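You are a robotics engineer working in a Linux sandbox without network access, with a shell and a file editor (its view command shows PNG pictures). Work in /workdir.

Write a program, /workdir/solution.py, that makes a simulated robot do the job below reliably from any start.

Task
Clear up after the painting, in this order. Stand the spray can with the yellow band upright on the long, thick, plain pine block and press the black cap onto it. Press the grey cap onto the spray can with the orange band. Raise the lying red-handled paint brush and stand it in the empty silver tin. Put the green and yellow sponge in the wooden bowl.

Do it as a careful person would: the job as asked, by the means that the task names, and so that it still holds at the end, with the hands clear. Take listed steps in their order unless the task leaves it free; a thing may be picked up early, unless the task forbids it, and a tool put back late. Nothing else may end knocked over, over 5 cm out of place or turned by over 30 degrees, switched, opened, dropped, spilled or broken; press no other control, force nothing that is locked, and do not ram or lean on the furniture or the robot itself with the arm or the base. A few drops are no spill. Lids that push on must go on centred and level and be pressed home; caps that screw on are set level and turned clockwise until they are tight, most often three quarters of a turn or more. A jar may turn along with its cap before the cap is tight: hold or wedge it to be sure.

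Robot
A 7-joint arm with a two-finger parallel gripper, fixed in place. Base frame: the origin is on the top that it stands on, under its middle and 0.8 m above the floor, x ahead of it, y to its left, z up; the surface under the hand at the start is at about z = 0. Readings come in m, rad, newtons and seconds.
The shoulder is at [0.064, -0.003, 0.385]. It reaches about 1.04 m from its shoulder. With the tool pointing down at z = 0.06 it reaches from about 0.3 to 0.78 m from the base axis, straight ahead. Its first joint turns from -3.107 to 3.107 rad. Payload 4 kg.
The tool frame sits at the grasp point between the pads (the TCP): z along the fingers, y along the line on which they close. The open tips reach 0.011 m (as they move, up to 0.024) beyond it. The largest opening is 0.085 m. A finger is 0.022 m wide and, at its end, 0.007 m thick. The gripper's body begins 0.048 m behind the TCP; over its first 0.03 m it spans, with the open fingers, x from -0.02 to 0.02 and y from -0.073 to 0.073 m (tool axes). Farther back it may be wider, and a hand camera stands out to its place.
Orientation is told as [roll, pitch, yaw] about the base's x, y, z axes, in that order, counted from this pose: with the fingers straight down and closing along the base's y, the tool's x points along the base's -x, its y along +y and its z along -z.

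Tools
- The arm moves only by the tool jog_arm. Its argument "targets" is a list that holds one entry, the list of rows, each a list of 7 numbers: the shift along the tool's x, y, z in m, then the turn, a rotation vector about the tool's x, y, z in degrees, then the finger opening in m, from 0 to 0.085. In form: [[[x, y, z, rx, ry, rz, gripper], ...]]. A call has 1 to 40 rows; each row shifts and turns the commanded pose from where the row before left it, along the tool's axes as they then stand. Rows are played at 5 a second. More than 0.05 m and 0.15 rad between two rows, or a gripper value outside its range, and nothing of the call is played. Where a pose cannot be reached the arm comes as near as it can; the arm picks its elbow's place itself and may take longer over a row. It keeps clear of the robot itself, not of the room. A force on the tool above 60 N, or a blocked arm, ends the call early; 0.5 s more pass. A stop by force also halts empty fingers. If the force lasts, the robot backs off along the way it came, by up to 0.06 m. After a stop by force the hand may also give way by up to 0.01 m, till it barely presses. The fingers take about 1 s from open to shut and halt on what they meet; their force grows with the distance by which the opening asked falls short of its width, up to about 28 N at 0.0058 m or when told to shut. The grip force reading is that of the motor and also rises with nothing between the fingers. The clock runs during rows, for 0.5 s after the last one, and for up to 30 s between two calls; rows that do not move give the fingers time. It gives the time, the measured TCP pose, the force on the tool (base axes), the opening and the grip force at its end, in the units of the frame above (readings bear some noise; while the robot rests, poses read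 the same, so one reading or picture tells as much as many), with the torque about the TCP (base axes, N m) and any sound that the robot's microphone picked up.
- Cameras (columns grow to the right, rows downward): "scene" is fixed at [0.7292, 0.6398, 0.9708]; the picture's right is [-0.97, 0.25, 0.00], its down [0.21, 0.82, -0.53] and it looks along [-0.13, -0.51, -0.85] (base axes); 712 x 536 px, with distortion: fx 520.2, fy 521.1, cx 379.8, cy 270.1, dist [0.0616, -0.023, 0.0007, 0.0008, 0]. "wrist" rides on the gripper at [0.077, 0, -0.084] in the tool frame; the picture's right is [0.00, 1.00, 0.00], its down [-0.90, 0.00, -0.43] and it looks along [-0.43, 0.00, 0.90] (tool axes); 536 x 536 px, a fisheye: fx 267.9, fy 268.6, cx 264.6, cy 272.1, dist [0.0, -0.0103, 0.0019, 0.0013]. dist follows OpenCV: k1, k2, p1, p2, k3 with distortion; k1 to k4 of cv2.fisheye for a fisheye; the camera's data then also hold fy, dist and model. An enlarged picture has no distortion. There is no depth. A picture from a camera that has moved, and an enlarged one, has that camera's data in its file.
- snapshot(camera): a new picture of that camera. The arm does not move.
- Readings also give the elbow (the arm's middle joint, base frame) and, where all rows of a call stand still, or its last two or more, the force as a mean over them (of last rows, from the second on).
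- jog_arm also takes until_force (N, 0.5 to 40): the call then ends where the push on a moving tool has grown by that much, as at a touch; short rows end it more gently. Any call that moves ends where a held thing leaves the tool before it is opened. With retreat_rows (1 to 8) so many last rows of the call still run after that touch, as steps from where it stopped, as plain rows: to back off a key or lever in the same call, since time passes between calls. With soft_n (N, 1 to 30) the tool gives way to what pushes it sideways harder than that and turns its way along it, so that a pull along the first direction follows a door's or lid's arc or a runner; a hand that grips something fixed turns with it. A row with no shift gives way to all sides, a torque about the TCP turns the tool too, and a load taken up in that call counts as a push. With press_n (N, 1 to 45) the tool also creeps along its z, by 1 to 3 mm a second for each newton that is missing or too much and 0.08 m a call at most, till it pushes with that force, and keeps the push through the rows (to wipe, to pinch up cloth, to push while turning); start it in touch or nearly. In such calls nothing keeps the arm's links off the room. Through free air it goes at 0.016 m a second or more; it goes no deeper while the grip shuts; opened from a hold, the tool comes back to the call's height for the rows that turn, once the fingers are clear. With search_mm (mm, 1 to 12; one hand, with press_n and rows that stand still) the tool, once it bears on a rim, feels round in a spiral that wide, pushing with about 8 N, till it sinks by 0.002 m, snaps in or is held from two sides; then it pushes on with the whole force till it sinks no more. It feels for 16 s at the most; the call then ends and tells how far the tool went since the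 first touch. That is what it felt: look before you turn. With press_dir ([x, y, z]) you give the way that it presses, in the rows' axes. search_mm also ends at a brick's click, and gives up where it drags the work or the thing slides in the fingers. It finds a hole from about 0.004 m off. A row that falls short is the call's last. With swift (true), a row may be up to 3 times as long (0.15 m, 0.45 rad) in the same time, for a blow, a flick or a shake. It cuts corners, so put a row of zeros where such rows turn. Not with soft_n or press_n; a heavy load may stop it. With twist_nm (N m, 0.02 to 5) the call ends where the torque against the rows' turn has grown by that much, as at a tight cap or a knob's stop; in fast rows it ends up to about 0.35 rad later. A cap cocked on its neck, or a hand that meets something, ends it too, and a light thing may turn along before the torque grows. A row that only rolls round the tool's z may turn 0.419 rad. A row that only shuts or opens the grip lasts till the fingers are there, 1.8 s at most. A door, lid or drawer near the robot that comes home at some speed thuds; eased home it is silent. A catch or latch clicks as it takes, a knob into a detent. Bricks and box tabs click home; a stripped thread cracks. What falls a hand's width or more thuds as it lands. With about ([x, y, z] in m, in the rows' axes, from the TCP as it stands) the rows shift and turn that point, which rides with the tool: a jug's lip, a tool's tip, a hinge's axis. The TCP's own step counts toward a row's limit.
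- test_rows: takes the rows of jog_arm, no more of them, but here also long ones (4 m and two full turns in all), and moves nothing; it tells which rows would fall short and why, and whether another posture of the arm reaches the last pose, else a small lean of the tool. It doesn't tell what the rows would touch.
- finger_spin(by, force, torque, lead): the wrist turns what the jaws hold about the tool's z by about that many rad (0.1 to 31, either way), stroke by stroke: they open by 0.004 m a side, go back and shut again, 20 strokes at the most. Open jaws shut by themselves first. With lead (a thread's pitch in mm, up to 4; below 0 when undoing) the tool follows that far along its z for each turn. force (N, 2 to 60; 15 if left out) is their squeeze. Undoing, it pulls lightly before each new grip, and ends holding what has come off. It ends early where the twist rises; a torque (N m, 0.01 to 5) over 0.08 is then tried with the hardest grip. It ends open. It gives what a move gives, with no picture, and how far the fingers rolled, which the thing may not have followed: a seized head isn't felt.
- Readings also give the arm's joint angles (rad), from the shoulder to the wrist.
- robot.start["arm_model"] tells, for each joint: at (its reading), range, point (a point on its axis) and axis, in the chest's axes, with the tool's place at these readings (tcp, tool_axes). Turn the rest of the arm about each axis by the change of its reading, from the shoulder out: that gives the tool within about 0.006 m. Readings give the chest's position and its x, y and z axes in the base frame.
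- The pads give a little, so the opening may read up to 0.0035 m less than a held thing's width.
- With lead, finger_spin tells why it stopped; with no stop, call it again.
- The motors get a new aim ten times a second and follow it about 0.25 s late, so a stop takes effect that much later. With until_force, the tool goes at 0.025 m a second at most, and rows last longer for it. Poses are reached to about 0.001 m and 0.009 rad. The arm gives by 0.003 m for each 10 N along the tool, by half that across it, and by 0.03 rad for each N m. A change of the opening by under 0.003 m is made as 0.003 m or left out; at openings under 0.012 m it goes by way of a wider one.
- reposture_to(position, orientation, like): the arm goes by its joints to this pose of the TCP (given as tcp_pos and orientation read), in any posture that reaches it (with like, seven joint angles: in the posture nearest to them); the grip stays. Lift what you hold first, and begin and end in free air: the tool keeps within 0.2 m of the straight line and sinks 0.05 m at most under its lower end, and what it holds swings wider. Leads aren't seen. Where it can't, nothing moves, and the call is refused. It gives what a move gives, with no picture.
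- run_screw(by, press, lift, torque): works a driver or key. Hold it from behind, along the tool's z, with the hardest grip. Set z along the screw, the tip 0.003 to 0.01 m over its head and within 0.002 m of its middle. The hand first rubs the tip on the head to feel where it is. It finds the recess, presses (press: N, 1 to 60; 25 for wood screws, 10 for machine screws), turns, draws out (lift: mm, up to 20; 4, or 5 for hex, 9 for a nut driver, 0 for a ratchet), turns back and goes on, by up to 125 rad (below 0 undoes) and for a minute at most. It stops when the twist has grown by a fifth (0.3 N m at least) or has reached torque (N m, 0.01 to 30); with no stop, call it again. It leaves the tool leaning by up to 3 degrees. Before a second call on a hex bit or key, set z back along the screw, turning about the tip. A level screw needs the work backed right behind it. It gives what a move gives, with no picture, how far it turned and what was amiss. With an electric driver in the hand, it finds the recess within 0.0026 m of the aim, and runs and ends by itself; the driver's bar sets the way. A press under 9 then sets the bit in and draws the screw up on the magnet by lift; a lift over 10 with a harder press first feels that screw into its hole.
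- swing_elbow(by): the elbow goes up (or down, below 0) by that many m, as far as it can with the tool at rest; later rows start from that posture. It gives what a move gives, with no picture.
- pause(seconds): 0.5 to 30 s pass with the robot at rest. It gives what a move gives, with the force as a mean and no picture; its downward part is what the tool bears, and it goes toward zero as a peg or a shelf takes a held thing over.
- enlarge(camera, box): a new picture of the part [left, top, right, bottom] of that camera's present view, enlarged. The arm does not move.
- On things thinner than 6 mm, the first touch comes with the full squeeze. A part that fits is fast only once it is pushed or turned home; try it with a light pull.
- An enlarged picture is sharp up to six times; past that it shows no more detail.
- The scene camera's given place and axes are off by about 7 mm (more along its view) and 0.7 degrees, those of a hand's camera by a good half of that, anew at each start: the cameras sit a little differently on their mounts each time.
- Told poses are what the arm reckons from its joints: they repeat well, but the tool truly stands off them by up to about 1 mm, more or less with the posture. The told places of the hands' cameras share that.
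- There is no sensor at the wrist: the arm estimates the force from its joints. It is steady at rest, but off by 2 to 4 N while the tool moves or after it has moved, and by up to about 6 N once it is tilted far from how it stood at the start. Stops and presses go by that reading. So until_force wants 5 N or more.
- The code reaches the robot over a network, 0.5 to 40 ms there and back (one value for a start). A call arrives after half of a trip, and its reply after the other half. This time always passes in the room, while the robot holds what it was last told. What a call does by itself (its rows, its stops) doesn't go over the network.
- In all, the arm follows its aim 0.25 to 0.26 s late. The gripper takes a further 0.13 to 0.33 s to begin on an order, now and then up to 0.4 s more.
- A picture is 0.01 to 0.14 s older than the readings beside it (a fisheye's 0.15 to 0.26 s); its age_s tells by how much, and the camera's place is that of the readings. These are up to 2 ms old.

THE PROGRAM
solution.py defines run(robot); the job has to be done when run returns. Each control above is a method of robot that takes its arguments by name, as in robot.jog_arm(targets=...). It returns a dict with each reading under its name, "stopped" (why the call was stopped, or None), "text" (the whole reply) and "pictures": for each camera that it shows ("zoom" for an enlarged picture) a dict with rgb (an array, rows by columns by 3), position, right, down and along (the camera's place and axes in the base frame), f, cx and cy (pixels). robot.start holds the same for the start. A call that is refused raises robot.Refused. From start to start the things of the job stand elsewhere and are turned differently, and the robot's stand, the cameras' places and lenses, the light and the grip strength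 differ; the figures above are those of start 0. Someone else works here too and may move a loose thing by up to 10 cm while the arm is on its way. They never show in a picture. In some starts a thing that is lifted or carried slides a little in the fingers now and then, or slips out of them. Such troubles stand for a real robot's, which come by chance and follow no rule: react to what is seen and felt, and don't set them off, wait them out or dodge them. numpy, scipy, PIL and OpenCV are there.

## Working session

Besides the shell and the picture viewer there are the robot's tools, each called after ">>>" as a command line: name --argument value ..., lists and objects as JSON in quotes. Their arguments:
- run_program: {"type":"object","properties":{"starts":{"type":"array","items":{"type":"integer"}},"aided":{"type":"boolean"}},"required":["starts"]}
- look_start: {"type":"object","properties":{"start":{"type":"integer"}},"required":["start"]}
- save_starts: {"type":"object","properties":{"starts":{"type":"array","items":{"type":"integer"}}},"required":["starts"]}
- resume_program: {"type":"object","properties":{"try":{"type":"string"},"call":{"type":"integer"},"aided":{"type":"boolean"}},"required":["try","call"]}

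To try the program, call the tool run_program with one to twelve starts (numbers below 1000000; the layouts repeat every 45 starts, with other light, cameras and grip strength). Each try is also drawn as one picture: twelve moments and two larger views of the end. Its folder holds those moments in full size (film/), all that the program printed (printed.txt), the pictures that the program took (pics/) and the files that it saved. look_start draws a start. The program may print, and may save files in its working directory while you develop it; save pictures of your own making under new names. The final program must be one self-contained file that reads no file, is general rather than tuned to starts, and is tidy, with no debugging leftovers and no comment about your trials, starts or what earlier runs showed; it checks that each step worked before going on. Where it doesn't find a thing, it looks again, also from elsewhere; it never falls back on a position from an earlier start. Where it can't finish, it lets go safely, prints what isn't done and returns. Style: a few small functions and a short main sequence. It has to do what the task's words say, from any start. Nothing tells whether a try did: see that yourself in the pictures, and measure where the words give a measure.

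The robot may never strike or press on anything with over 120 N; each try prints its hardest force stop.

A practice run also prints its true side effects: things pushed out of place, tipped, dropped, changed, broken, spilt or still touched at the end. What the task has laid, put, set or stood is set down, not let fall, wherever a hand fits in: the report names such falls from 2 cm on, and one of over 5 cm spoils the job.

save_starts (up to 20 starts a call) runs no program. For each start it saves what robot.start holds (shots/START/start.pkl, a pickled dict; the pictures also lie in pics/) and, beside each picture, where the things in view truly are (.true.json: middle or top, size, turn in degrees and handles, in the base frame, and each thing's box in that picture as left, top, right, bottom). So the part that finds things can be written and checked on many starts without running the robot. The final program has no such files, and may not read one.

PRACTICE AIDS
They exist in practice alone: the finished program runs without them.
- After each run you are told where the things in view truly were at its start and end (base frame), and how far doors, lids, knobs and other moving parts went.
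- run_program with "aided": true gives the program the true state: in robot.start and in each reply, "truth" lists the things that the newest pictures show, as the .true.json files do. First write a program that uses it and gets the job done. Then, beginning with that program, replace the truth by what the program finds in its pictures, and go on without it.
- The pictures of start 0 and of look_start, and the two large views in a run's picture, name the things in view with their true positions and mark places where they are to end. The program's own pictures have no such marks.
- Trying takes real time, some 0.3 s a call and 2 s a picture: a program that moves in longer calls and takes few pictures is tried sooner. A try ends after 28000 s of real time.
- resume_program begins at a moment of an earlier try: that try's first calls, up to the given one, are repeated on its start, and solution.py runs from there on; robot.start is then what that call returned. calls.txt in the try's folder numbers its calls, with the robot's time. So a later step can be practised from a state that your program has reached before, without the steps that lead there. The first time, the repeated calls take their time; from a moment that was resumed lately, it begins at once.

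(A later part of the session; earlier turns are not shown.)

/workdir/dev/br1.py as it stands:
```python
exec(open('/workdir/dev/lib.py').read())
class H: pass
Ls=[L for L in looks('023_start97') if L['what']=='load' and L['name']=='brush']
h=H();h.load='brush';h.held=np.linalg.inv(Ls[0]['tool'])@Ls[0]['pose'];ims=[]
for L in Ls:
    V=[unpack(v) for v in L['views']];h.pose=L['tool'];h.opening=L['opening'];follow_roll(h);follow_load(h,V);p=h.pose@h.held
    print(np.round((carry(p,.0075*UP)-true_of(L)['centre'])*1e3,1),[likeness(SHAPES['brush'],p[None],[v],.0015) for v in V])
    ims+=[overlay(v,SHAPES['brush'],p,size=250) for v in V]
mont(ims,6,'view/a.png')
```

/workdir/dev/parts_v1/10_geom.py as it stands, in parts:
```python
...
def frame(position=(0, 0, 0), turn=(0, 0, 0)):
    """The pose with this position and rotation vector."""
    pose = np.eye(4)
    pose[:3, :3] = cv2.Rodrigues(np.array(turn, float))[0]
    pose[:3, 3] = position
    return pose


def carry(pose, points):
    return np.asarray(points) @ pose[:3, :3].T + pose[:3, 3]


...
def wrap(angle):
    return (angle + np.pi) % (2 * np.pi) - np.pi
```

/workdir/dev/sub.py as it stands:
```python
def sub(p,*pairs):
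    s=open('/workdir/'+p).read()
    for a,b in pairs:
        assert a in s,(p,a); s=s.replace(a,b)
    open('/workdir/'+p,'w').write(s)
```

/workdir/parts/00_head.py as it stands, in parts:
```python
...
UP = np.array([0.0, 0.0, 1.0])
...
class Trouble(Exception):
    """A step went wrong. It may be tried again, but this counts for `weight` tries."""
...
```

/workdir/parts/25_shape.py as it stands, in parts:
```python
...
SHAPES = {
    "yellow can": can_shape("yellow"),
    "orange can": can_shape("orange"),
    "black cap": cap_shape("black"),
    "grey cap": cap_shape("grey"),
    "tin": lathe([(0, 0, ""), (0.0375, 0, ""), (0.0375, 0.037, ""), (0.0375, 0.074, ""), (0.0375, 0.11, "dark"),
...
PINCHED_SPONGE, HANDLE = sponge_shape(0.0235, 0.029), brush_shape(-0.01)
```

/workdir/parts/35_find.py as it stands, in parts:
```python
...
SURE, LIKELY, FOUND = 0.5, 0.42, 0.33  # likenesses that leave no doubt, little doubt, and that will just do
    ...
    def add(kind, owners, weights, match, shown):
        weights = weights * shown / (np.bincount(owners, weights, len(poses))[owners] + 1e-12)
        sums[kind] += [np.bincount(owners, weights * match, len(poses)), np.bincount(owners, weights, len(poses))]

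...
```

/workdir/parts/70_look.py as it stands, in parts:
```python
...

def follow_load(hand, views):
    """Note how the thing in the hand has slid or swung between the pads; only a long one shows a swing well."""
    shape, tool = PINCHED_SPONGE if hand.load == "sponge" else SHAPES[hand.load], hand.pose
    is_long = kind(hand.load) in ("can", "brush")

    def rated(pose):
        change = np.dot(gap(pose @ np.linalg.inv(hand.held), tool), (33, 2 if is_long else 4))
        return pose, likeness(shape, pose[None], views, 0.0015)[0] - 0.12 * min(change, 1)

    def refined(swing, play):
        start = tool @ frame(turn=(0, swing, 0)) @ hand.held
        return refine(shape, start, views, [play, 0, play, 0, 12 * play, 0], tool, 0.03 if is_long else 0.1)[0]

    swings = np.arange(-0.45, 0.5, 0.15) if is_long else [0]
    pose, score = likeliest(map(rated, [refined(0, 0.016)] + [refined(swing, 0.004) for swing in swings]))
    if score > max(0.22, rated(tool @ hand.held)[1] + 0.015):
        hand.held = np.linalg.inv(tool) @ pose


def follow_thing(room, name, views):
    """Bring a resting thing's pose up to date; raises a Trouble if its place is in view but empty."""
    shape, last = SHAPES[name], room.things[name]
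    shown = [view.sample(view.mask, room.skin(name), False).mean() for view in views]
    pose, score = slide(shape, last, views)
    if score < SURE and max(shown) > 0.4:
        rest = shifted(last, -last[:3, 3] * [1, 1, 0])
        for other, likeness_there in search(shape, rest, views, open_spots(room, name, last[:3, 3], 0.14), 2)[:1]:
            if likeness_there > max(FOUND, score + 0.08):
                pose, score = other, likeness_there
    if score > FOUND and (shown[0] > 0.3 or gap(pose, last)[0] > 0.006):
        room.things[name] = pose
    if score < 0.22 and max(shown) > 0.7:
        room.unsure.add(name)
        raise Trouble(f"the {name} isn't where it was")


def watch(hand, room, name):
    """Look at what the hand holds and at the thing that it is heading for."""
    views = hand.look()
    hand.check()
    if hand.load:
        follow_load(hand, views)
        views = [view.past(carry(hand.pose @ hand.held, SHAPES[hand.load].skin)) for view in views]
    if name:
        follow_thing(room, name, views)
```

View /workdir/view/a.png

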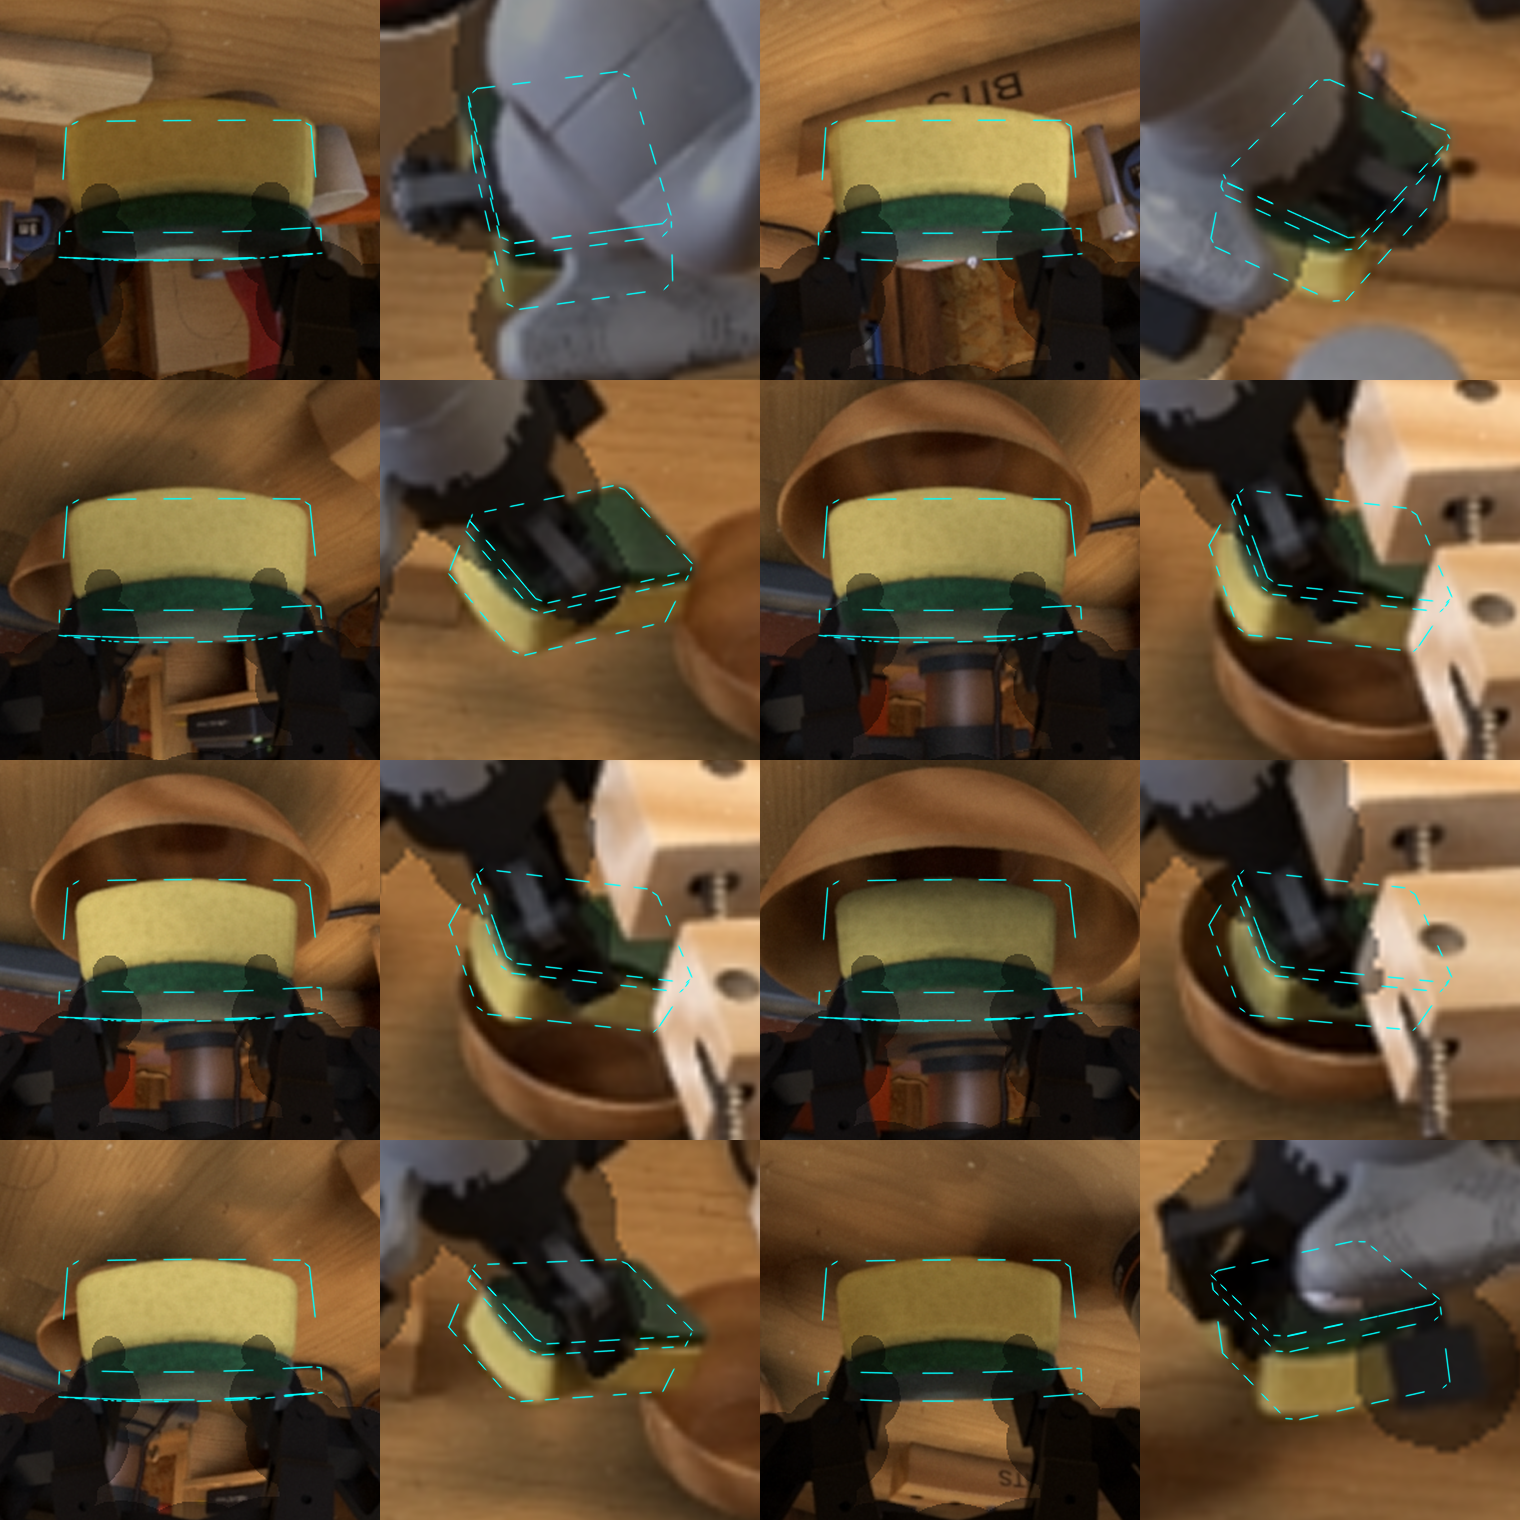

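```bash
cd /workdir/dev; python3 - <<'E'
from sub import sub
sub('parts/70_look.py',
('''def follow_load(hand, views):''','''def follow_roll(hand):
    """Note that the brush has rolled onto its flat faces between the pads, which the narrow opening gives away."""
    if hand.load == "brush" and hand.opening < 0.018:
        middle = SHAPES["brush"].height / 2 * UP
        roll = np.arctan2(-hand.held[1, 1], hand.held[1, 2])
        hand.held = hand.held @ frame(middle, (wrap(2 * roll) / 2, 0, 0)) @ frame(-middle)
        hand.held[1, 3] -= carry(hand.held, middle)[1]


def follow_load(hand, views):'''),
('''    if score > max(0.22, rated(tool @ hand.held)[1] + 0.015):''','''    if score > max(FOUND if shape is PINCHED_SPONGE else 0.22, rated(tool @ hand.held)[1] + 0.015):'''),
('''    if hand.load:
        follow_load(hand, views)''','''    if hand.load:
        follow_roll(hand)
        follow_load(hand, views)'''))
sub('parts/80_act.py',
('''        room.unsure.add(name)
        raise Trouble("the fingers missed it")''','''        room.unsure.add(name)
        room.blocked.append(way.pose)
        raise Trouble("the fingers missed it")'''))
E
cd ..; python3 dev/br1.py
```

```text
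[-2.  -2.2 -3.8] [array([0.387]), array([0.523])]
[-0.6  0.3 -4.2] [array([0.366]), array([0.513])]
[-1.4  0.6 -3.5] [array([0.339]), array([0.284])]
[ 0.2  3.4 -2.7] [array([0.318]), array([0.31])]
[ 1.1  3.5 -1.5] [array([0.238]), array([0.403])]
[ 1.3  3.2 -1.8] [array([0.256]), array([0.413])]
[ 1.3  2.8 -2. ] [array([0.248]), array([0.38])]
```

```bash
cd /workdir; dev/build.sh; cat dev/build.sh dev/lg.sh
```

```text
1608 solution.py
#!/bin/sh
cd /workdir
case "$1" in final) cat parts/[0-9]*.py;; scen) cat parts/[0-9]*.py dev/harness.py dev/scen.py;; *) cat parts/[0-9]*.py dev/harness.py;; esac > solution.py
python -c "import solution"; wc -l solution.py
#!/bin/sh
cut -c1-210 /workdir/runs/$1/log.txt | grep -v '  thing\|  load\|skipped\|force on the tool changed\|PUT \|find_again\|survey' | sed 's/; the commanded pose.*HEARD/ /; s/; the commanded.*//; s/  */ /g'
```

>>> run_program --starts '[95,96,102,103,104,105,106,107]' --aided true

```text
start 95: the program ran to its end; ended at 516 s after 425 calls; force stops 0; side effects: none; picture: runs/024_start95/film.png
truly, at the start (base frame, m): black spray paint can middle [0.456, 0.455, 0.089], turned 162.0 degrees; pine offcut middle [0.223, 0.298, 0.019], turned -145.0 degrees; gray primer spray can middle [0.583, 0.354, 0.089], turned 116.0 degrees; paint brush middle [0.728, 0.341, 0.008], turned -42.0 degrees; brush tin middle [0.906, 0.104, 0.055], turned -143.0 degrees; sponge middle [0.764, 0.453, 0.016]; wooden candy bowl middle [0.54, -0.044, 0.031], turned -124.0 degrees; rear clamp handle middle [0.528, -0.229, 0.24], turned to -0.0 degrees (shut -288.0, open 3600.0); wooden handscrew clamp middle [0.368, -0.248, 0.236], turned -135.0 degrees; wood shavings middle [0.377, -0.267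, 0.264], turned -128.0 degrees; handscrew jaw middle [0.306, -0.181, 0.236], slid to -0.0 (shut -0.004, open 0.05); wood shavings middle [0.303, -0.22, 0.265], turned -129.0 degrees; wood shavings middle [0.287, -0.205, 0.264], turned -131.0 degrees; wood shavings middle [0.276, -0.229, 0.265], turned -116.0 degrees; front clamp handle middle [0.24, -0.096, 0.24], turned to -0.0 degrees (shut -288.0, open 3600.0); wood shavings middle [0.275, -0.261, 0.265], turned -114.0 degrees
truly, at the end (base frame, m): black spray paint can middle [0.224, 0.296, 0.127], turned -118.0 degrees; pine offcut middle [0.223, 0.298, 0.019], turned -145.0 degrees; gray primer spray can middle [0.584, 0.352, 0.089], turned 116.0 degrees; paint brush middle [0.928, 0.097, 0.106], turned 162.0 degrees; brush tin middle [0.906, 0.104, 0.055], turned -143.0 degrees; sponge middle [0.539, -0.046, 0.037]; wooden candy bowl middle [0.539, -0.046, 0.031], turned -125.0 degrees; rear clamp handle middle [0.528, -0.229, 0.24], turned to -0.0 degrees (shut -288.0, open 3600.0); thin twist bit middle [0.728, -0.049, 0.058], turned -135.0 degrees; wooden handscrew clamp middle [0.368, -0.248, 0.236], turned -135.0 degrees; thick twist bit middle [0.757, -0.021, 0.058], turned -135.0 degrees; bit stand middle [0.742, -0.035, 0.023], turned -135.0 degrees; medium forstner bit middle [0.785, 0.007, 0.058], turned -135.0 degrees; handscrew jaw middle [0.306, -0.181, 0.236], slid to -0.0 (shut -0.004, open 0.05); large forstner bit middle [0.813, 0.036, 0.058], turned -135.0 degrees; marked pine slat middle [0.728, 0.12, 0.01], turned -135.0 degrees
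truly, parts that move: rear clamp handle turns from -288 (shut) to 3600 (open) degrees: -0 at the start, -0 to -0 on the way, -0 at the end; handscrew jaw slides from -4 (shut) to 50 (open) mm: -0 at the start, -0 to -0 on the way, -0 at the end; front clamp handle turns from -288 (shut) to 3600 (open) degrees: -0 at the start, -0 to -0 on the way, -0 at the end; shop light switch turns from -25 (shut) to 25 (open) degrees: 25 at the start, 25 to 25 on the way, 25 at the end; paint cupboard door turns from 0 (shut) to 110 (open) degrees: 0 at the start, 0 to 0 on the way, 0 at the end; sanding drawer slides from 0 (shut) to 360 (open) mm: 0 at the start, 0 to 0 on the way, 0 at the end

start 96: the program ran to its end; ended at 539 s after 437 calls; force stops 0; side effects: none; picture: runs/024_start96/film.png
truly, at the start (base frame, m): black spray paint can middle [0.673, 0.557, 0.089], turned 178.0 degrees; pine offcut middle [0.38, 0.33, 0.019], turned -120.0 degrees; gray primer spray can middle [0.522, 0.062, 0.089], turned 157.0 degrees; paint brush middle [0.643, 0.236, 0.008], turned -101.0 degrees; brush tin middle [0.99, 0.127, 0.055], turned 61.0 degrees; sponge middle [0.61, 0.4, 0.016]; wooden candy bowl middle [0.395, -0.172, 0.031], turned 44.0 degrees; shop light switch middle [0.433, -0.247, 0.58], turned to 25.0 degrees (shut -25.0, open 25.0); rear clamp handle middle [0.458, -0.3, 0.24], turned to -0.0 degrees (shut -288.0, open 3600.0); front clamp handle middle [0.169, -0.166, 0.24], turned to -0.0 degrees (shut -288.0, open 3600.0); lid middle [0.368, -0.028, 0.026], turned -135.0 degrees; handscrew jaw middle [0.235, -0.252, 0.236], slid to -0.0 (shut -0.004, open 0.05); wooden handscrew clamp middle [0.297, -0.319, 0.236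], turned -135.0 degrees; lid middle [0.297, 0.057, 0.026], turned -135.0 degrees; wood shavings middle [0.216, -0.275, 0.264], turned -131.0 degrees; wood shavings middle [0.232, -0.291, 0.265], turned -129.0 degrees
truly, at the end (base frame, m): black spray paint can middle [0.385, 0.325, 0.127], turned -78.0 degrees; pine offcut middle [0.373, 0.323, 0.019], turned -121.0 degrees; gray primer spray can middle [0.522, 0.062, 0.089], turned 157.0 degrees; paint brush middle [0.967, 0.133, 0.106], turned -12.0 degrees; brush tin middle [0.99, 0.127, 0.055], turned 61.0 degrees; sponge middle [0.395, -0.175, 0.04]; wooden candy bowl middle [0.395, -0.171, 0.031], turned 44.0 degrees; lid middle [0.522, 0.062, 0.173], turned -117.0 degrees; rear clamp handle middle [0.458, -0.3, 0.24], turned to -0.0 degrees (shut -288.0, open 3600.0); wooden handscrew clamp middle [0.297, -0.319, 0.236], turned -135.0 degrees; handscrew jaw middle [0.235, -0.252, 0.236], slid to -0.0 (shut -0.004, open 0.05); thin twist bit middle [0.658, -0.12, 0.058], turned -135.0 degrees; front clamp handle middle [0.169, -0.166, 0.24], turned to -0.0 degrees (shut -288.0, open 3600.0); thick twist bit middle [0.686, -0.092, 0.058], turned -135.0 degrees; bit stand middle [0.672, -0.106, 0.023], turned -135.0 degrees; medium forstner bit middle [0.714, -0.064, 0.058], turned -135.0 degrees
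truly, parts that move: shop light switch turns from -25 (shut) to 25 (open) degrees: 25 at the start, 25 to 25 on the way, 25 at the end; rear clamp handle turns from -288 (shut) to 3600 (open) degrees: -0 at the start, -0 to -0 on the way, -0 at the end; front clamp handle turns from -288 (shut) to 3600 (open) degrees: -0 at the start, -0 to -0 on the way, -0 at the end; handscrew jaw slides from -4 (shut) to 50 (open) mm: -0 at the start, -0 to -0 on the way, -0 at the end; paint cupboard door turns from 0 (shut) to 110 (open) degrees: 0 at the start, 0 to 0 on the way, 0 at the end; marking drawer slides from 0 (shut) to 360 (open) mm: 0 at the start, 0 to 0 on the way, 0 at the end
yellow can: stopped in row 2: the force on the tool changed by as much as was asked; the commanded pose now lies on the row's line, as far along as the tool got
yellow can: stopped in row 2: the force on the tool changed by as much as was asked; the commanded pose now lies on the row's line, as far along as the tool got
yellow can: things have moved

start 102: the program ran to its end; ended at 507 s after 409 calls; force stops 0; side effects: none; picture: runs/024_start102/film.png
truly, at the start (base frame, m): black spray paint can middle [0.646, 0.451, 0.089], turned -62.0 degrees; pine offcut middle [0.4, 0.403, 0.019], turned -33.0 degrees; gray primer spray can middle [0.586, 0.335, 0.089], turned -112.0 degrees; paint brush middle [0.674, 0.272, 0.008], turned 44.0 degrees; brush tin middle [0.952, 0.144, 0.055], turned 88.0 degrees; sponge middle [0.848, 0.311, 0.016]; wooden candy bowl middle [0.564, -0.05, 0.031], turned -136.0 degrees; rear clamp handle middle [0.564, -0.194, 0.24], turned to -0.0 degrees (shut -288.0, open 3600.0); wooden handscrew clamp middle [0.403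, -0.213, 0.236], turned -135.0 degrees; wood shavings middle [0.412, -0.232, 0.264], turned -128.0 degrees; handscrew jaw middle [0.341, -0.146, 0.236], slid to -0.0 (shut -0.004, open 0.05); wood shavings middle [0.338, -0.184, 0.265], turned -129.0 degrees; wood shavings middle [0.322, -0.169, 0.264], turned -131.0 degrees; wood shavings middle [0.311, -0.193, 0.265], turned -116.0 degrees; front clamp handle middle [0.275, -0.06, 0.24], turned to -0.0 degrees (shut -288.0, open 3600.0); wood shavings middle [0.311, -0.226, 0.265], turned -114.0 degrees
truly, at the end (base frame, m): black spray paint can middle [0.4, 0.4, 0.127], turned -49.0 degrees; pine offcut middle [0.4, 0.403, 0.019], turned -33.0 degrees; gray primer spray can middle [0.587, 0.334, 0.089], turned -112.0 degrees; paint brush middle [0.93, 0.149, 0.106], turned -13.0 degrees; brush tin middle [0.953, 0.143, 0.055], turned 88.0 degrees; sponge middle [0.562, -0.05, 0.037]; wooden candy bowl middle [0.563, -0.049, 0.031], turned -135.0 degrees; rear clamp handle middle [0.564, -0.194, 0.24], turned to -0.0 degrees (shut -288.0, open 3600.0); wooden handscrew clamp middle [0.403, -0.213, 0.236], turned -135.0 degrees; handscrew jaw middle [0.341, -0.146, 0.236], slid to -0.0 (shut -0.004, open 0.05); thin twist bit middle [0.764, -0.014, 0.058], turned -135.0 degrees; front clamp handle middle [0.275, -0.06, 0.24], turned to -0.0 degrees (shut -288.0, open 3600.0); wood shavings middle [0.338, -0.184, 0.265], turned -129.0 degrees; wood shavings middle [0.322, -0.169, 0.264], turned -131.0 degrees; thick twist bit middle [0.792, 0.014, 0.058], turned -135.0 degrees; bit stand middle [0.778, 0.0, 0.023], turned -135.0 degrees
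truly, parts that move: rear clamp handle turns from -288 (shut) to 3600 (open) degrees: -0 at the start, -0 to -0 on the way, -0 at the end; handscrew jaw slides from -4 (shut) to 50 (open) mm: -0 at the start, -0 to -0 on the way, -0 at the end; front clamp handle turns from -288 (shut) to 3600 (open) degrees: -0 at the start, -0 to -0 on the way, -0 at the end; shop light switch turns from -25 (shut) to 25 (open) degrees: 25 at the start, 25 to 25 on the way, 25 at the end; paint cupboard door turns from 0 (shut) to 110 (open) degrees: 0 at the start, 0 to 0 on the way, 0 at the end; sanding drawer slides from 0 (shut) to 360 (open) mm: 0 at the start, 0 to 0 on the way, 0 at the end

start 103: the program ran to its end; ended at 498 s after 410 calls; force stops 0; side effects: none; picture: runs/024_start103/film.png
truly, at the start (base frame, m): black spray paint can middle [0.498, 0.579, 0.089], turned -144.0 degrees; pine offcut middle [0.329, 0.376, 0.019], turned 32.0 degrees; gray primer spray can middle [0.464, 0.109, 0.089], turned -163.0 degrees; paint brush middle [0.629, 0.308, 0.008], turned -45.0 degrees; brush tin middle [1.01, 0.121, 0.055], turned 65.0 degrees; sponge middle [0.693, 0.39, 0.016]; wooden candy bowl middle [0.421, -0.274, 0.031], turned -62.0 degrees; rear clamp handle middle [0.458, -0.3, 0.24], turned to -0.0 degrees (shut -288.0, open 3600.0); wooden handscrew clamp middle [0.297, -0.319, 0.236], turned -135.0 degrees; wood shavings middle [0.306, -0.338, 0.264], turned -128.0 degrees; handscrew jaw middle [0.235, -0.252, 0.236], slid to -0.0 (shut -0.004, open 0.05); wood shavings middle [0.232, -0.291, 0.265], turned -129.0 degrees; wood shavings middle [0.216, -0.275, 0.264], turned -131.0 degrees; wood shavings middle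 [0.205, -0.299, 0.265], turned -116.0 degrees; front clamp handle middle [0.169, -0.166, 0.24], turned to -0.0 degrees (shut -288.0, open 3600.0); wood shavings middle [0.205, -0.332, 0.265], turned -114.0 degrees
truly, at the end (base frame, m): black spray paint can middle [0.33, 0.378, 0.127], turned -82.0 degrees; pine offcut middle [0.329, 0.376, 0.019], turned 32.0 degrees; gray primer spray can middle [0.462, 0.108, 0.089], turned -163.0 degrees; paint brush middle [1.01, 0.123, 0.114], turned 1.0 degrees; brush tin middle [1.01, 0.121, 0.055], turned 65.0 degrees; sponge middle [0.423, -0.274, 0.038]; wooden candy bowl middle [0.424, -0.273, 0.031], turned -62.0 degrees; rear clamp handle middle [0.458, -0.3, 0.24], turned to -0.0 degrees (shut -288.0, open 3600.0); wooden handscrew clamp middle [0.297, -0.319, 0.236], turned -135.0 degrees; thin twist bit middle [0.658, -0.12, 0.058], turned -135.0 degrees; drill press cord middle [0.447, -0.48, 0.261]; bit stand middle [0.672, -0.106, 0.023], turned -135.0 degrees; thick twist bit middle [0.686, -0.092, 0.058], turned -135.0 degrees; spare battery pack middle [0.743, -0.318, 0.031], turned -115.0 degrees; handscrew jaw middle [0.235, -0.252, 0.236], slid to -0.0 (shut -0.004, open 0.05); medium forstner bit middle [0.714, -0.064, 0.058], turned -135.0 degrees
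truly, parts that move: rear clamp handle turns from -288 (shut) to 3600 (open) degrees: -0 at the start, -0 to -0 on the way, -0 at the end; handscrew jaw slides from -4 (shut) to 50 (open) mm: -0 at the start, -0 to -0 on the way, -0 at the end; front clamp handle turns from -288 (shut) to 3600 (open) degrees: -0 at the start, -0 to -0 on the way, -0 at the end; paint cupboard door turns from 0 (shut) to 110 (open) degrees: 0 at the start, 0 to 0 on the way, 0 at the end; sanding drawer slides from 0 (shut) to 360 (open) mm: 0 at the start, 0 to 0 on the way, 0 at the end
looking round: the arm was blocked (hand on something outside); the commanded pose is now the measured one

start 104: the program ran to its end; ended at 721 s after 593 calls; force stops 0; side effects: none; picture: runs/024_start104/film.png
truly, at the start (base frame, m): black spray paint can middle [0.432, 0.4, 0.089], turned -125.0 degrees; pine offcut middle [0.254, 0.34, 0.019], turned 13.0 degrees; gray primer spray can middle [0.625, -0.024, 0.089], turned 57.0 degrees; paint brush middle [0.503, 0.232, 0.008], turned 34.0 degrees; brush tin middle [0.771, 0.227, 0.055], turned 50.0 degrees; sponge middle [0.768, 0.383, 0.016]; wooden candy bowl middle [0.473, -0.221, 0.031], turned 10.0 degrees; lid middle [0.332, 0.092, 0.026], turned -135.0 degrees
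truly, at the end (base frame, m): black spray paint can middle [0.256, 0.342, 0.127], turned -82.0 degrees; pine offcut middle [0.254, 0.34, 0.019], turned 13.0 degrees; gray primer spray can middle [0.625, -0.024, 0.089], turned 57.0 degrees; paint brush middle [0.751, 0.238, 0.106], turned -27.0 degrees; brush tin middle [0.772, 0.227, 0.055], turned 50.0 degrees; sponge middle [0.472, -0.224, 0.04]; wooden candy bowl middle [0.473, -0.221, 0.031], turned 10.0 degrees; rear clamp handle middle [0.493, -0.265, 0.24], turned to -0.0 degrees (shut -288.0, open 3600.0); lid middle [0.625, -0.024, 0.173], turned -180.0 degrees; wooden handscrew clamp middle [0.332, -0.284, 0.236], turned -135.0 degrees; thin twist bit middle [0.693, -0.085, 0.058], turned -135.0 degrees; handscrew jaw middle [0.27, -0.216, 0.236], slid to -0.0 (shut -0.004, open 0.05); thick twist bit middle [0.721, -0.057, 0.058], turned -135.0 degrees; bit stand middle [0.707, -0.071, 0.023], turned -135.0 degrees; wood shavings middle [0.251, -0.24, 0.264], turned -131.0 degrees; medium forstner bit middle [0.75, -0.028, 0.058], turned -135.0 degrees
truly, parts that move: paint cupboard door turns from 0 (shut) to 110 (open) degrees: 0 at the start, 0 to 0 on the way, 0 at the end; front clamp handle turns from -288 (shut) to 3600 (open) degrees: -0 at the start, -0 to -0 on the way, -0 at the end; rear clamp handle turns from -288 (shut) to 3600 (open) degrees: -0 at the start, -0 to -0 on the way, -0 at the end; handscrew jaw slides from -4 (shut) to 50 (open) mm: -0 at the start, -0 to -0 on the way, -0 at the end; shop light switch turns from -25 (shut) to 25 (open) degrees: 25 at the start, 25 to 25 on the way, 25 at the end; sanding drawer slides from 0 (shut) to 360 (open) mm: 0 at the start, 0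 to 0 on the way, 0 at the end
black cap: the held thing left the tool; the commanded pose is now the measured one
brush: things have moved
brush: the held thing left the tool; the commanded pose is now the measured one

start 105: the program ran to its end; ended at 1101 s after 722 calls; force stops 0; side effects: black spray paint tipped; picture: runs/024_start105/film.png
truly, at the start (base frame, m): black spray paint can middle [0.591, 0.675, 0.089], turned -123.0 degrees; pine offcut middle [0.428, 0.35, 0.019], turned -51.0 degrees; gray primer spray can middle [0.482, 0.011, 0.089], turned -178.0 degrees; paint brush middle [0.634, 0.221, 0.008], turned -147.0 degrees; brush tin middle [0.904, 0.064, 0.055], turned 138.0 degrees; sponge middle [0.732, 0.4, 0.016]; wooden candy bowl middle [0.433, -0.15, 0.031], turned -117.0 degrees; lid middle [0.297, 0.057, 0.026], turned -135.0 degrees
truly, at the end (base frame, m): black spray paint can middle [0.45, 0.392, 0.062], turned 132.0 degrees; pine offcut middle [0.416, 0.337, 0.019], turned -46.0 degrees; gray primer spray can middle [0.481, 0.009, 0.089], turned -179.0 degrees; paint brush middle [0.902, 0.061, 0.114], turned -16.0 degrees; brush tin middle [0.904, 0.064, 0.055], turned 138.0 degrees; sponge middle [0.433, -0.151, 0.037]; wooden candy bowl middle [0.433, -0.15, 0.031], turned -117.0 degrees; lid middle [0.297, 0.057, 0.026], turned -135.0 degrees; lid middle [0.481, 0.009, 0.173], turned -120.0 degrees; front clamp handle middle [0.169, -0.166, 0.24], turned to -0.0 degrees (shut -288.0, open 3600.0); handscrew jaw middle [0.235, -0.252, 0.236], slid to -0.0 (shut -0.004, open 0.05); wood shavings middle [0.216, -0.275, 0.264], turned -131.0 degrees; wood shavings middle [0.232, -0.291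, 0.265], turned -129.0 degrees; wood shavings middle [0.205, -0.299, 0.265], turned -116.0 degrees; wooden handscrew clamp middle [0.297, -0.319, 0.236], turned -135.0 degrees; wood shavings middle [0.186, -0.318, 0.264], turned -131.0 degrees
truly, parts that move: shop light switch turns from -25 (shut) to 25 (open) degrees: 25 at the start, 25 to 25 on the way, 25 at the end; front clamp handle turns from -288 (shut) to 3600 (open) degrees: -0 at the start, -0 to -0 on the way, -0 at the end; paint cupboard door turns from 0 (shut) to 110 (open) degrees: 0 at the start, 0 to 0 on the way, 0 at the end; rear clamp handle turns from -288 (shut) to 3600 (open) degrees: -0 at the start, -0 to -0 on the way, -0 at the end; handscrew jaw slides from -4 (shut) to 50 (open) mm: -0 at the start, -0 to -0 on the way, -0 at the end; sanding drawer slides from 0 (shut) to 360 (open) mm: 0 at the start, 0 to 0 on the way, 0 at the end
yellow can: the held thing left the tool; the commanded pose is now the measured one
yellow can: the held thing left the tool; the commanded pose is now the measured one
yellow can: the yellow can is nowhere to be seen
yellow can: the yellow can is nowhere to be seen
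black cap: the yellow can is nowhere to be seen
black cap: the yellow can is nowhere to be seen
black cap: the yellow can is nowhere to be seen
sponge: things have moved
sponge: things have moved
not done: yellow can to block
not done: black cap to yellow can

start 106: the program ran to its end; ended at 496 s after 405 calls; force stops 0; side effects: none; picture: runs/024_start106/film.png
truly, at the start (base frame, m): black spray paint can middle [0.544, 0.415, 0.089], turned -62.0 degrees; pine offcut middle [0.358, 0.392, 0.019], turned -135.0 degrees; gray primer spray can middle [0.523, 0.168, 0.089], turned -154.0 degrees; paint brush middle [0.633, 0.316, 0.008], turned 22.0 degrees; brush tin middle [0.879, 0.122, 0.055], turned -149.0 degrees; sponge middle [0.739, 0.63, 0.016]; wooden candy bowl middle [0.507, -0.18, 0.031], turned -19.0 degrees
truly, at the end (base frame, m): black spray paint can middle [0.358, 0.392, 0.127], turned -14.0 degrees; pine offcut middle [0.358, 0.392, 0.019], turned -135.0 degrees; gray primer spray can middle [0.521, 0.165, 0.089], turned -153.0 degrees; paint brush middle [0.858, 0.132, 0.106], turned -27.0 degrees; brush tin middle [0.879, 0.122, 0.055], turned -149.0 degrees; sponge middle [0.507, -0.18, 0.04]; wooden candy bowl middle [0.508, -0.178, 0.031], turned -20.0 degrees; thin twist bit middle [0.728, -0.05, 0.058], turned -135.0 degrees; thick twist bit middle [0.757, -0.021, 0.058], turned -135.0 degrees; bit stand middle [0.742, -0.035, 0.023], turned -135.0 degrees; rear clamp handle middle [0.528, -0.229, 0.24], turned to -0.0 degrees (shut -288.0, open 3600.0); medium forstner bit middle [0.785, 0.007, 0.058], turned -135.0 degrees; lid middle [0.521, 0.165, 0.173], turned -117.0 degrees; large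 forstner bit middle [0.813, 0.035, 0.058], turned -135.0 degrees; marked pine slat middle [0.728, 0.12, 0.01], turned -135.0 degrees; wooden handscrew clamp middle [0.368, -0.248, 0.236], turned -135.0 degrees
truly, parts that move: front clamp handle turns from -288 (shut) to 3600 (open) degrees: -0 at the start, -0 to -0 on the way, -0 at the end; handscrew jaw slides from -4 (shut) to 50 (open) mm: -0 at the start, -0 to -0 on the way, -0 at the end; shop light switch turns from -25 (shut) to 25 (open) degrees: 25 at the start, 25 to 25 on the way, 25 at the end; paint cupboard door turns from 0 (shut) to 110 (open) degrees: 0 at the start, 0 to 0 on the way, 0 at the end; rear clamp handle turns from -288 (shut) to 3600 (open) degrees: -0 at the start, -0 to -0 on the way, -0 at the end; sanding drawer slides from 0 (shut) to 360 (open) mm: 0 at the start, 0 to 0 on the way, 0 at the end; marking drawer slides from 0 (shut) to 360 (open) mm: 0 at the start, 0 to 0 on the way, 0 at the end

start 107: the program ran to its end; ended at 532 s after 433 calls; force stops 0; side effects: none; picture: runs/024_start107/film.png
truly, at the start (base frame, m): black spray paint can middle [0.67, 0.456, 0.089], turned -68.0 degrees; pine offcut middle [0.522, 0.477, 0.019], turned -134.0 degrees; gray primer spray can middle [0.554, 0.221, 0.089], turned 17.0 degrees; paint brush middle [0.643, 0.325, 0.008], turned 143.0 degrees; brush tin middle [0.872, 0.268, 0.055], turned 132.0 degrees; sponge middle [0.825, 0.47, 0.016]; wooden candy bowl middle [0.508, -0.088, 0.031], turned -162.0 degrees
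truly, at the end (base frame, m): black spray paint can middle [0.526, 0.476, 0.127], turned -53.0 degrees; pine offcut middle [0.523, 0.477, 0.019], turned -134.0 degrees; gray primer spray can middle [0.554, 0.22, 0.089], turned 18.0 degrees; paint brush middle [0.872, 0.266, 0.114], turned 30.0 degrees; brush tin middle [0.872, 0.268, 0.055], turned 132.0 degrees; sponge middle [0.508, -0.088, 0.037]; wooden candy bowl middle [0.508, -0.088, 0.031], turned -162.0 degrees; rear clamp handle middle [0.564, -0.194, 0.24], turned to 0.0 degrees (shut -288.0, open 3600.0); wooden handscrew clamp middle [0.403, -0.213, 0.236], turned -135.0 degrees; thin twist bit middle [0.764, -0.014, 0.058], turned -135.0 degrees; lid middle [0.554, 0.22, 0.173], turned -116.0 degrees; thick twist bit middle [0.792, 0.014, 0.058], turned -135.0 degrees; handscrew jaw middle [0.341, -0.146, 0.236], slid to 0.0 (shut -0.004, open 0.05); bit stand middle [0.778, 0.0, 0.023], turned -135.0 degrees; medium forstner bit middle [0.82, 0.043, 0.058], turned -135.0 degrees; wood shavings middle [0.338, -0.184, 0.265], turned -129.0 degrees
truly, parts that move: front clamp handle turns from -288 (shut) to 3600 (open) degrees: -0 at the start, -0 to -0 on the way, 0 at the end; handscrew jaw slides from -4 (shut) to 50 (open) mm: -0 at the start, -0 to -0 on the way, 0 at the end; rear clamp handle turns from -288 (shut) to 3600 (open) degrees: -0 at the start, -0 to -0 on the way, 0 at the end; shop light switch turns from -25 (shut) to 25 (open) degrees: 25 at the start, 25 to 25 on the way, 25 at the end; paint cupboard door turns from 0 (shut) to 110 (open) degrees: 0 at the start, 0 to 0 on the way, 0 at the end; sanding drawer slides from 0 (shut) to 360 (open) mm: 0 at the start, 0 to 0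 on the way, 0 at the end
sponge: the fingers missed it
```

```bash
cd /workdir; echo; dev/lg.sh 024_start105 | head -50; echo; awk '/TAKE yellow/{f=1} f{print} /nowhere/{exit}' runs/024_start105/log.txt | grep '  load\|  thing\|STOP' | cut -c1-170 | tail -32
```

```text
[93 104s p28] TAKE yellow can grip [0] 0.15 [ 0.96 1.32 0. 1.28 -0.27 -0.68 0.14] [0. 0. 0.18]
[122 163s p40] BRING yellow can block 0.71 [0.424 0.348 0.145]
[131 175s p42] reposture_to STOP the held thing left the tool None [ 1.2 -0.3 6.8] [0.4696 0.4394 0.1852] 0.0152
[131 175s p42] >> yellow can: the held thing left the tool
[131 175s p42] RECOVER [0.47 0.439 0.185]
[133 179s p42] BRING yellow can block 0.49 [0.424 0.348 0.145]
[139 185s p44] reposture_to STOP the held thing left the tool None [ 0.6 -1.1 1. ] [0.4245 0.3501 0.2118] 0.0
[139 185s p44] >> yellow can: the held thing left the tool
[139 185s p44] RECOVER [0.424 0.35 0.212]
[140 187s p44] LOST yellow can [0.424 0.35 0.211]
[144 198s p44] REFUSED reposture_to [ 1.43 0.25 0. 2.36 1.15 0.61 -2.18] it found no way there; nothing moved
[148 201s p46] near block 0.52 err [ 0.7 -0.9 0. ] [0. 0. 1.]
[148 201s p46] found block 0.49/0.47/0.45 shown 1.0/1.0 err [ 0.7 -0.9 0. ] [0. 0. 1.]
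[151 203s p48] near yellow can 0.21 err [-95.9 10.7 -29. ] [-1. 0. 0.]
[156 212s p50] near yellow can 0.22 err [-95.8 10.9 -29. ] [-1. 0. 0.]
[161 222s p52] near yellow can 0.22 err [-90.8 7.2 -29. ] [-1. 0. 0.]
[167 236s p54] near yellow can 0.22 err [-90.8 7.1 -29. ] [-1. 0. 0.]
[206 301s p64] >> yellow can: the yellow can is nowhere to be seen
[206 301s p64] RECOVER [0.203 0.352 0.4 ]
[212 318s p66] near yellow can 0.23 err [ -28.6 -144.7 -29. ] [-1. 0. 0.]
[218 330s p68] near yellow can 0.21 err [-95.9 10.6 -29. ] [-1. 0. 0.]
[224 342s p70] near yellow can 0.22 err [-95.8 10.7 -29. ] [-1. 0. 0.]
[262 403s p80] >> yellow can: the yellow can is nowhere to be seen
[262 403s p80] RECOVER [0.204 0.352 0.4 ]
[268 421s p82] near yellow can 0.23 err [ -28.2 -144. -29. ] [-1. 0. 0.]
[274 434s p84] near yellow can 0.22 err [ 44.5 -135.6 -29. ] [-1. 0. 0.]
[280 446s p86] near yellow can 0.22 err [-96. 10.5 -29. ] [-1. 0. 0.]
[318 506s p96] >> black cap: the yellow can is nowhere to be seen
[318 506s p96] RECOVER [0.204 0.352 0.4 ]
[324 524s p98] near yellow can 0.23 err [ -27.6 -144.4 -29. ] [-1. 0. 0.]
[330 536s p100] near yellow can 0.21 err [-95.8 10.8 -29. ] [-1. 0. 0.]
[336 548s p102] near yellow can 0.22 err [-95.9 10.7 -29. ] [-1. 0. 0.]
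[374 609s p112] >> black cap: the yellow can is nowhere to be seen
[374 609s p112] RECOVER [0.203 0.352 0.4 ]
[380 626s p114] near yellow can 0.21 err [-95.6 10.8 -29. ] [-1. 0. 0.]
[386 638s p116] near yellow can 0.22 err [ 44.2 -135.5 -29. ] [-1. 0. 0.]
[392 651s p118] near yellow can 0.22 err [-95.8 10.7 -29. ] [-1. 0. 0.]
[430 712s p128] >> black cap: the yellow can is nowhere to be seen
[430 712s p128] RECOVER [0.204 0.352 0.4 ]
[431 725s p128] TAKE grey cap grip [0] 0.39 [-0.09 0.88 0. 2.31 0. -0.04 -0.43] [0. 0. 0.14]
[455 750s p138] BRING grey cap orange can 0.44 [0.481 0.009 0.178]
[480 778s p144] jog_arm STOP None HEARD snap [-3.3 -0.4 20.4] [0.4814 0.0082 0.1778] 0.0652
[481 778s p144] let go [0.4815 0.0082 0.1779] [-0.8 -1.4 10.6] 0.0652 [0.4816 0.0081 0.1469]
[488 787s p146] near grey cap 0.71 err [-1.1 -1.8 -1.4] [-0. 0.03 1. ]
[488 787s p146] found grey cap 0.71/0.71/0.62 shown 1.0/1.0 err [-1.1 -1.8 -1.4] [-0. 0.03 1. ]
[488 787s p146] TAKE brush grip [1, 17] 0.28 [0.38 1.24 0. 0.97 0. 0.93 0.21] [0. 0. 0.12]
[516 813s p158] BRING brush tin 0.99 [0.891 0.066 0.148]
[549 856s p170] let go [0.8882 0.0657 0.1519] [ 1.5 -0.2 2.9] 0.024 [0.914 0.0589 0.1118]
[557 867s p172] near brush 0.56 err [ 2.6 -0.4 1. ] [-1. -0.01 -0.01]
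[557 867s p172] found brush 0.57/0.51/0.56 shown 0.5/1.0 err [ 2.6 -0.4 1. ] [-1. -0.01 -0.01]

[101 144s p30]   thing yellow can 0.57/0.60/0.48 shown 0.7/1.0 err [ 1.1 -1.9 -0.3]
[105 147s p32]   thing yellow can 0.56/0.58/0.48 shown 0.8/1.0 err [ 1.1 -2.  -0.3]
[109 151s p34]   thing yellow can 0.55/0.56/0.48 shown 0.9/1.0 err [ 1.3 -1.8 -0.3]
[113 154s p36]   thing yellow can 0.54/0.54/0.49 shown 0.9/1.0 err [ 1.2 -2.  -0.3]
[117 158s p38]   thing yellow can 0.51/0.48/0.49 shown 0.9/1.0 err [ 0.8 -2.  -0.3]
[122 163s p40]   load yellow can 0.45/0.38/0.45 shown 0.9/0.8 err [-0.6 -0.7 -1.7] slid [-2.  0.] 0.01 0.0652 28.8
[127 168s p42]   load yellow can 0.43/0.35/0.45 shown 0.9/0.9 err [-0.2 -1.  -1.4] slid [-2.  0.] 0.01 0.0652 28.1
[127 168s p42]   thing block 0.57/0.07/0.57 shown 0.0/0.8 err [ 0.7 -1.1  0. ]
[131 175s p42] reposture_to STOP the held thing left the tool; the commanded pose is now the measured one HEARD None [ 1.2 -0.3  6.8] [0.4696 0.4394 0.1852] 0.0152
[137 182s p44]   load yellow can 0.08/0.09/0.08 shown 0.5/0.7 err [ 4.  -4.5 70.3] slid [-2.  0.] 0.01 0.016 21.9
[137 182s p44]   thing block 0.55/0.07/0.56 shown 0.0/0.6 err [ 0.7 -1.1  0. ]
[139 185s p44] reposture_to STOP the held thing left the tool; the commanded pose is now the measured one HEARD None [ 0.6 -1.1  1. ] [0.4245 0.3501 0.2118] 0.0
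```

```bash
cd /workdir; head -12 runs/024_start103/log.txt | cut -c1-300; echo; head -42 runs/024_start96/log.txt | cut -c1-200|sed 's/; the commanded.*HEARD//'; echo; awk '/TAKE sponge/{f=1} f{print} /missed/{exit}' runs/024_start107/log.txt | cut -c1-170
```

```text
[3 6s p0] reposture_to STOP the arm was blocked (hand on something outside); the commanded pose is now the measured one HEARD None [-3.7  4.9 -5.3] [0.7363 0.0047 0.4151] 0.0853
[3 6s p0] >> looking round: the arm was blocked (hand on something outside); the commanded pose is now the measured one
[3 6s p0] RECOVER [0.736 0.005 0.415]
[45 49s p12] skipped station [0.76 0.03 0.3 ]
[85 87s p25] survey {'yellow can': [0.497, 0.578], 'orange can': [0.464, 0.108], 'black cap': [0.297, 0.056], 'grey cap': [0.368, -0.029], 'tin': [1.01, 0.121], 'bowl': [0.421, -0.276], 'block': [0.329, 0.376], 'sponge': [0.692, 0.39], 'brush': [0.627, 0.308]} set() cpu 41
[85 87s p25] TAKE yellow can grip [0] 0.16 [ 1.02  1.22  0.    1.79 -0.24 -1.07  0.03] [0.   0.   0.18]
[93 128s p27]   thing yellow can 0.54/0.58/0.46 shown 0.4/1.0 err [-0.3 -1.2 -0.3]
[97 131s p29]   thing yellow can 0.53/0.58/0.42 shown 0.5/1.0 err [-0.  -0.9 -0.3]
[101 134s p31]   thing yellow can 0.55/0.56/0.45 shown 0.6/0.9 err [-0.2 -1.3 -0.3]
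[105 138s p33]   thing yellow can 0.53/0.52/0.46 shown 0.8/0.8 err [ 0.  -1.  -0.3]
[109 142s p35]   thing yellow can 0.49/0.46/0.46 shown 0.9/0.8 err [ 0.2 -1.4 -0.3]
[114 147s p37]   load yellow can 0.46/0.39/0.46 shown 0.8/0.7 err [-0.6 -0.4 -0.7] slid [-0. -1.] -0.01 0.0652 43.3

[44 54s p12] skipped station [0.74 0.05 0.3 ]
[93 102s p28] survey {'yellow can': [0.674, 0.556], 'orange can': [0.521, 0.06], 'black cap': [0.297, 0.055], 'grey cap': [0.368, -0.029], 'tin': [0.99, 0.126], 'bowl': [0.394, -0.176], 'block': [0.38
[93 102s p28] TAKE yellow can grip [0] 0.13 [ 0.71  1.29  0.    1.42  0.1  -0.77 -0.05] [0.   0.   0.18]
[101 142s p30]   thing yellow can 0.54/0.57/0.45 shown 0.5/1.0 err [-0.2 -1.5 -0.3]
[105 145s p32]   thing yellow can 0.53/0.55/0.45 shown 0.6/0.9 err [-0.  -1.6 -0.3]
[109 149s p34]   thing yellow can 0.54/0.56/0.45 shown 0.7/0.9 err [-0.2 -2.  -0.3]
[113 152s p36]   thing yellow can 0.52/0.52/0.46 shown 0.8/0.9 err [-0.2 -1.9 -0.3]
[117 156s p38]   thing yellow can 0.48/0.46/0.43 shown 0.9/0.9 err [-0.4 -2.4 -0.3]
[122 161s p40]   load yellow can 0.44/0.41/0.39 shown 0.8/0.8 err [-1.2 -1.4 -1.2] slid [-1. -0.] -0.01 0.0653 37.7
[122 161s p40] BRING yellow can block 0.78 [0.38  0.324 0.144]
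[127 166s p42]   load yellow can 0.13/0.16/0.05 shown 0.8/0.8 err [-13.6 -10.1  34.5] slid [-1. -0.] -0.01 0.0664 38.7
[127 166s p42]   thing block 0.32/0.07/0.32 shown 0.0/0.5 err [ 0.  -1.1  0. ]
[134 175s p44]   load yellow can 0.09/0.13/0.05 shown 0.8/0.8 err [ -9.5 -22.4  35.1] slid [-1. -0.] -0.01 0.0659 38.5
[134 175s p44]   thing block 0.25/0.22/0.19 shown 0.1/0.1 err [5.  4.9 0. ]
[136 178s p44] PUT yellow can block 0.78 [ 0.11  1.13  0.    2.2   1.39 -1.23  0.2 ] [0.  0.  0.1]
[140 180s p46]   load yellow can 0.10/0.14/0.04 shown 0.8/0.8 err [ -4.9 -24.2  34.7] slid [-1. -0.] -0.01 0.0659 38.7
[140 180s p46]   thing block 0.38/0.07/0.38 shown 0.0/0.8 err [7.  5.9 0. ]
[141 183s p46] jog_arm STOP stopped in row 2: the force on the tool changed by as much as was asked None [-0.1  0.3 -
[141 183s p46] >> yellow can: stopped in row 2: the force on the tool changed by as much as was asked; the commanded pose now lies on the row's line, as far along as the tool got
[141 183s p46] RECOVER [0.381 0.325 0.184]
[144 188s p46] BRING yellow can block 0.78 [0.383 0.326 0.144]
[148 193s p46] PUT yellow can block 0.78 [ 0.23  1.21  0.    1.44  2.22 -1.49 -0.41] [0.  0.  0.1]
[152 195s p48]   load yellow can 0.11/0.14/0.06 shown 0.8/0.6 err [ 11.2 -17.8  35.2] slid [-1. -0.] -0.01 0.0656 39.0
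[152 195s p48]   thing block 0.45/0.13/0.46 shown 0.1/0.7 err [7.  5.9 0. ]
[153 198s p48] jog_arm STOP stopped in row 2: the force on the tool changed by as much as was asked None [ 0.9  0.6 -
[153 198s p48] >> yellow can: stopped in row 2: the force on the tool changed by as much as was asked; the commanded pose now lies on the row's line, as far along as the tool got
[153 198s p48] RECOVER [0.383 0.326 0.183]
[156 202s p48] BRING yellow can block 1.07 [0.384 0.328 0.144]
[159 206s p48] PUT yellow can block 1.07 [ 0.4   1.4   0.    0.88  2.49 -1.91 -0.52] [0.  0.  0.1]
[163 208s p50]   load yellow can 0.45/0.44/0.38 shown 1.0/0.3 err [-1.  -3.1  3.4] slid [-26.  28.] 0.13 0.0656 38.8
[163 208s p50]   thing block 0.45/0.21/0.48 shown 0.2/0.5 err [7.  5.9 0. ]
[163 208s p50] >> yellow can: things have moved
[163 208s p50] RECOVER [0.384 0.328 0.204]
[165 212s p50] BRING yellow can block 0.62 [0.395 0.32  0.179]
[167 214s p50] PUT yellow can block 0.62 [ 0.31  1.15  0.    1.24  2.43 -1.62 -0.53] [0.  0.  0.1]
[171 216s p52]   load yellow can 0.47/0.45/0.43 shown 1.0/0.6 err [-3.6 -1.6  3.3] slid [-25.  28.] 0.15 0.0656 39.1
[171 216s p52]   thing block 0.58/0.45/0.57 shown 0.4/0.6 err [ 0.1 -1.6  0. ]
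[175 219s p54]   load yellow can 0.46/0.44/0.40 shown 1.0/0.6 err [-3.8 -2.7  3.5] slid [-25.  28.] 0.15 0.0656 38.6
[175 219s p54]   thing block 0.56/0.43/0.56 shown 0.4/0.7 err [-0.2 -1.8  0. ]
[179 223s p56]   load yellow can 0.47/0.44/0.43 shown 1.0/0.6 err [-4.  -2.2  2.9] slid [-25.  28.] 0.15 0.0656 38.3
[179 223s p56]   thing block 0.47/0.36/0.45 shown 0.3/0.5 err [-0.9 -2.   0. ]
[180 228s p56] jog_arm STOP stopped in row 12: the force on the tool changed by as much as was asked None [-1.2 -1.3 

[345 422s p113] TAKE sponge grip [1] 0.91 [0.56 1.33 0.   0.86 0.38 0.51 2.46] [0.   0.   0.13]
[356 444s p115]   thing sponge 0.63/0.63/0.56 shown 1.0/1.0 err [ 0.6 -0.7  0. ]
[360 447s p117]   thing sponge 0.62/0.62/0.53 shown 1.0/0.8 err [ 0.7 -0.8  0. ]
[364 450s p119]   thing sponge 0.57/0.57/0.48 shown 1.0/0.7 err [ 0.8 -0.5  0. ]
[368 454s p121]   thing sponge 0.49/0.41/0.50 shown 1.0/0.6 err [ 2.1 -0.4  0. ]
[370 459s p121] >> sponge: the fingers missed it
```

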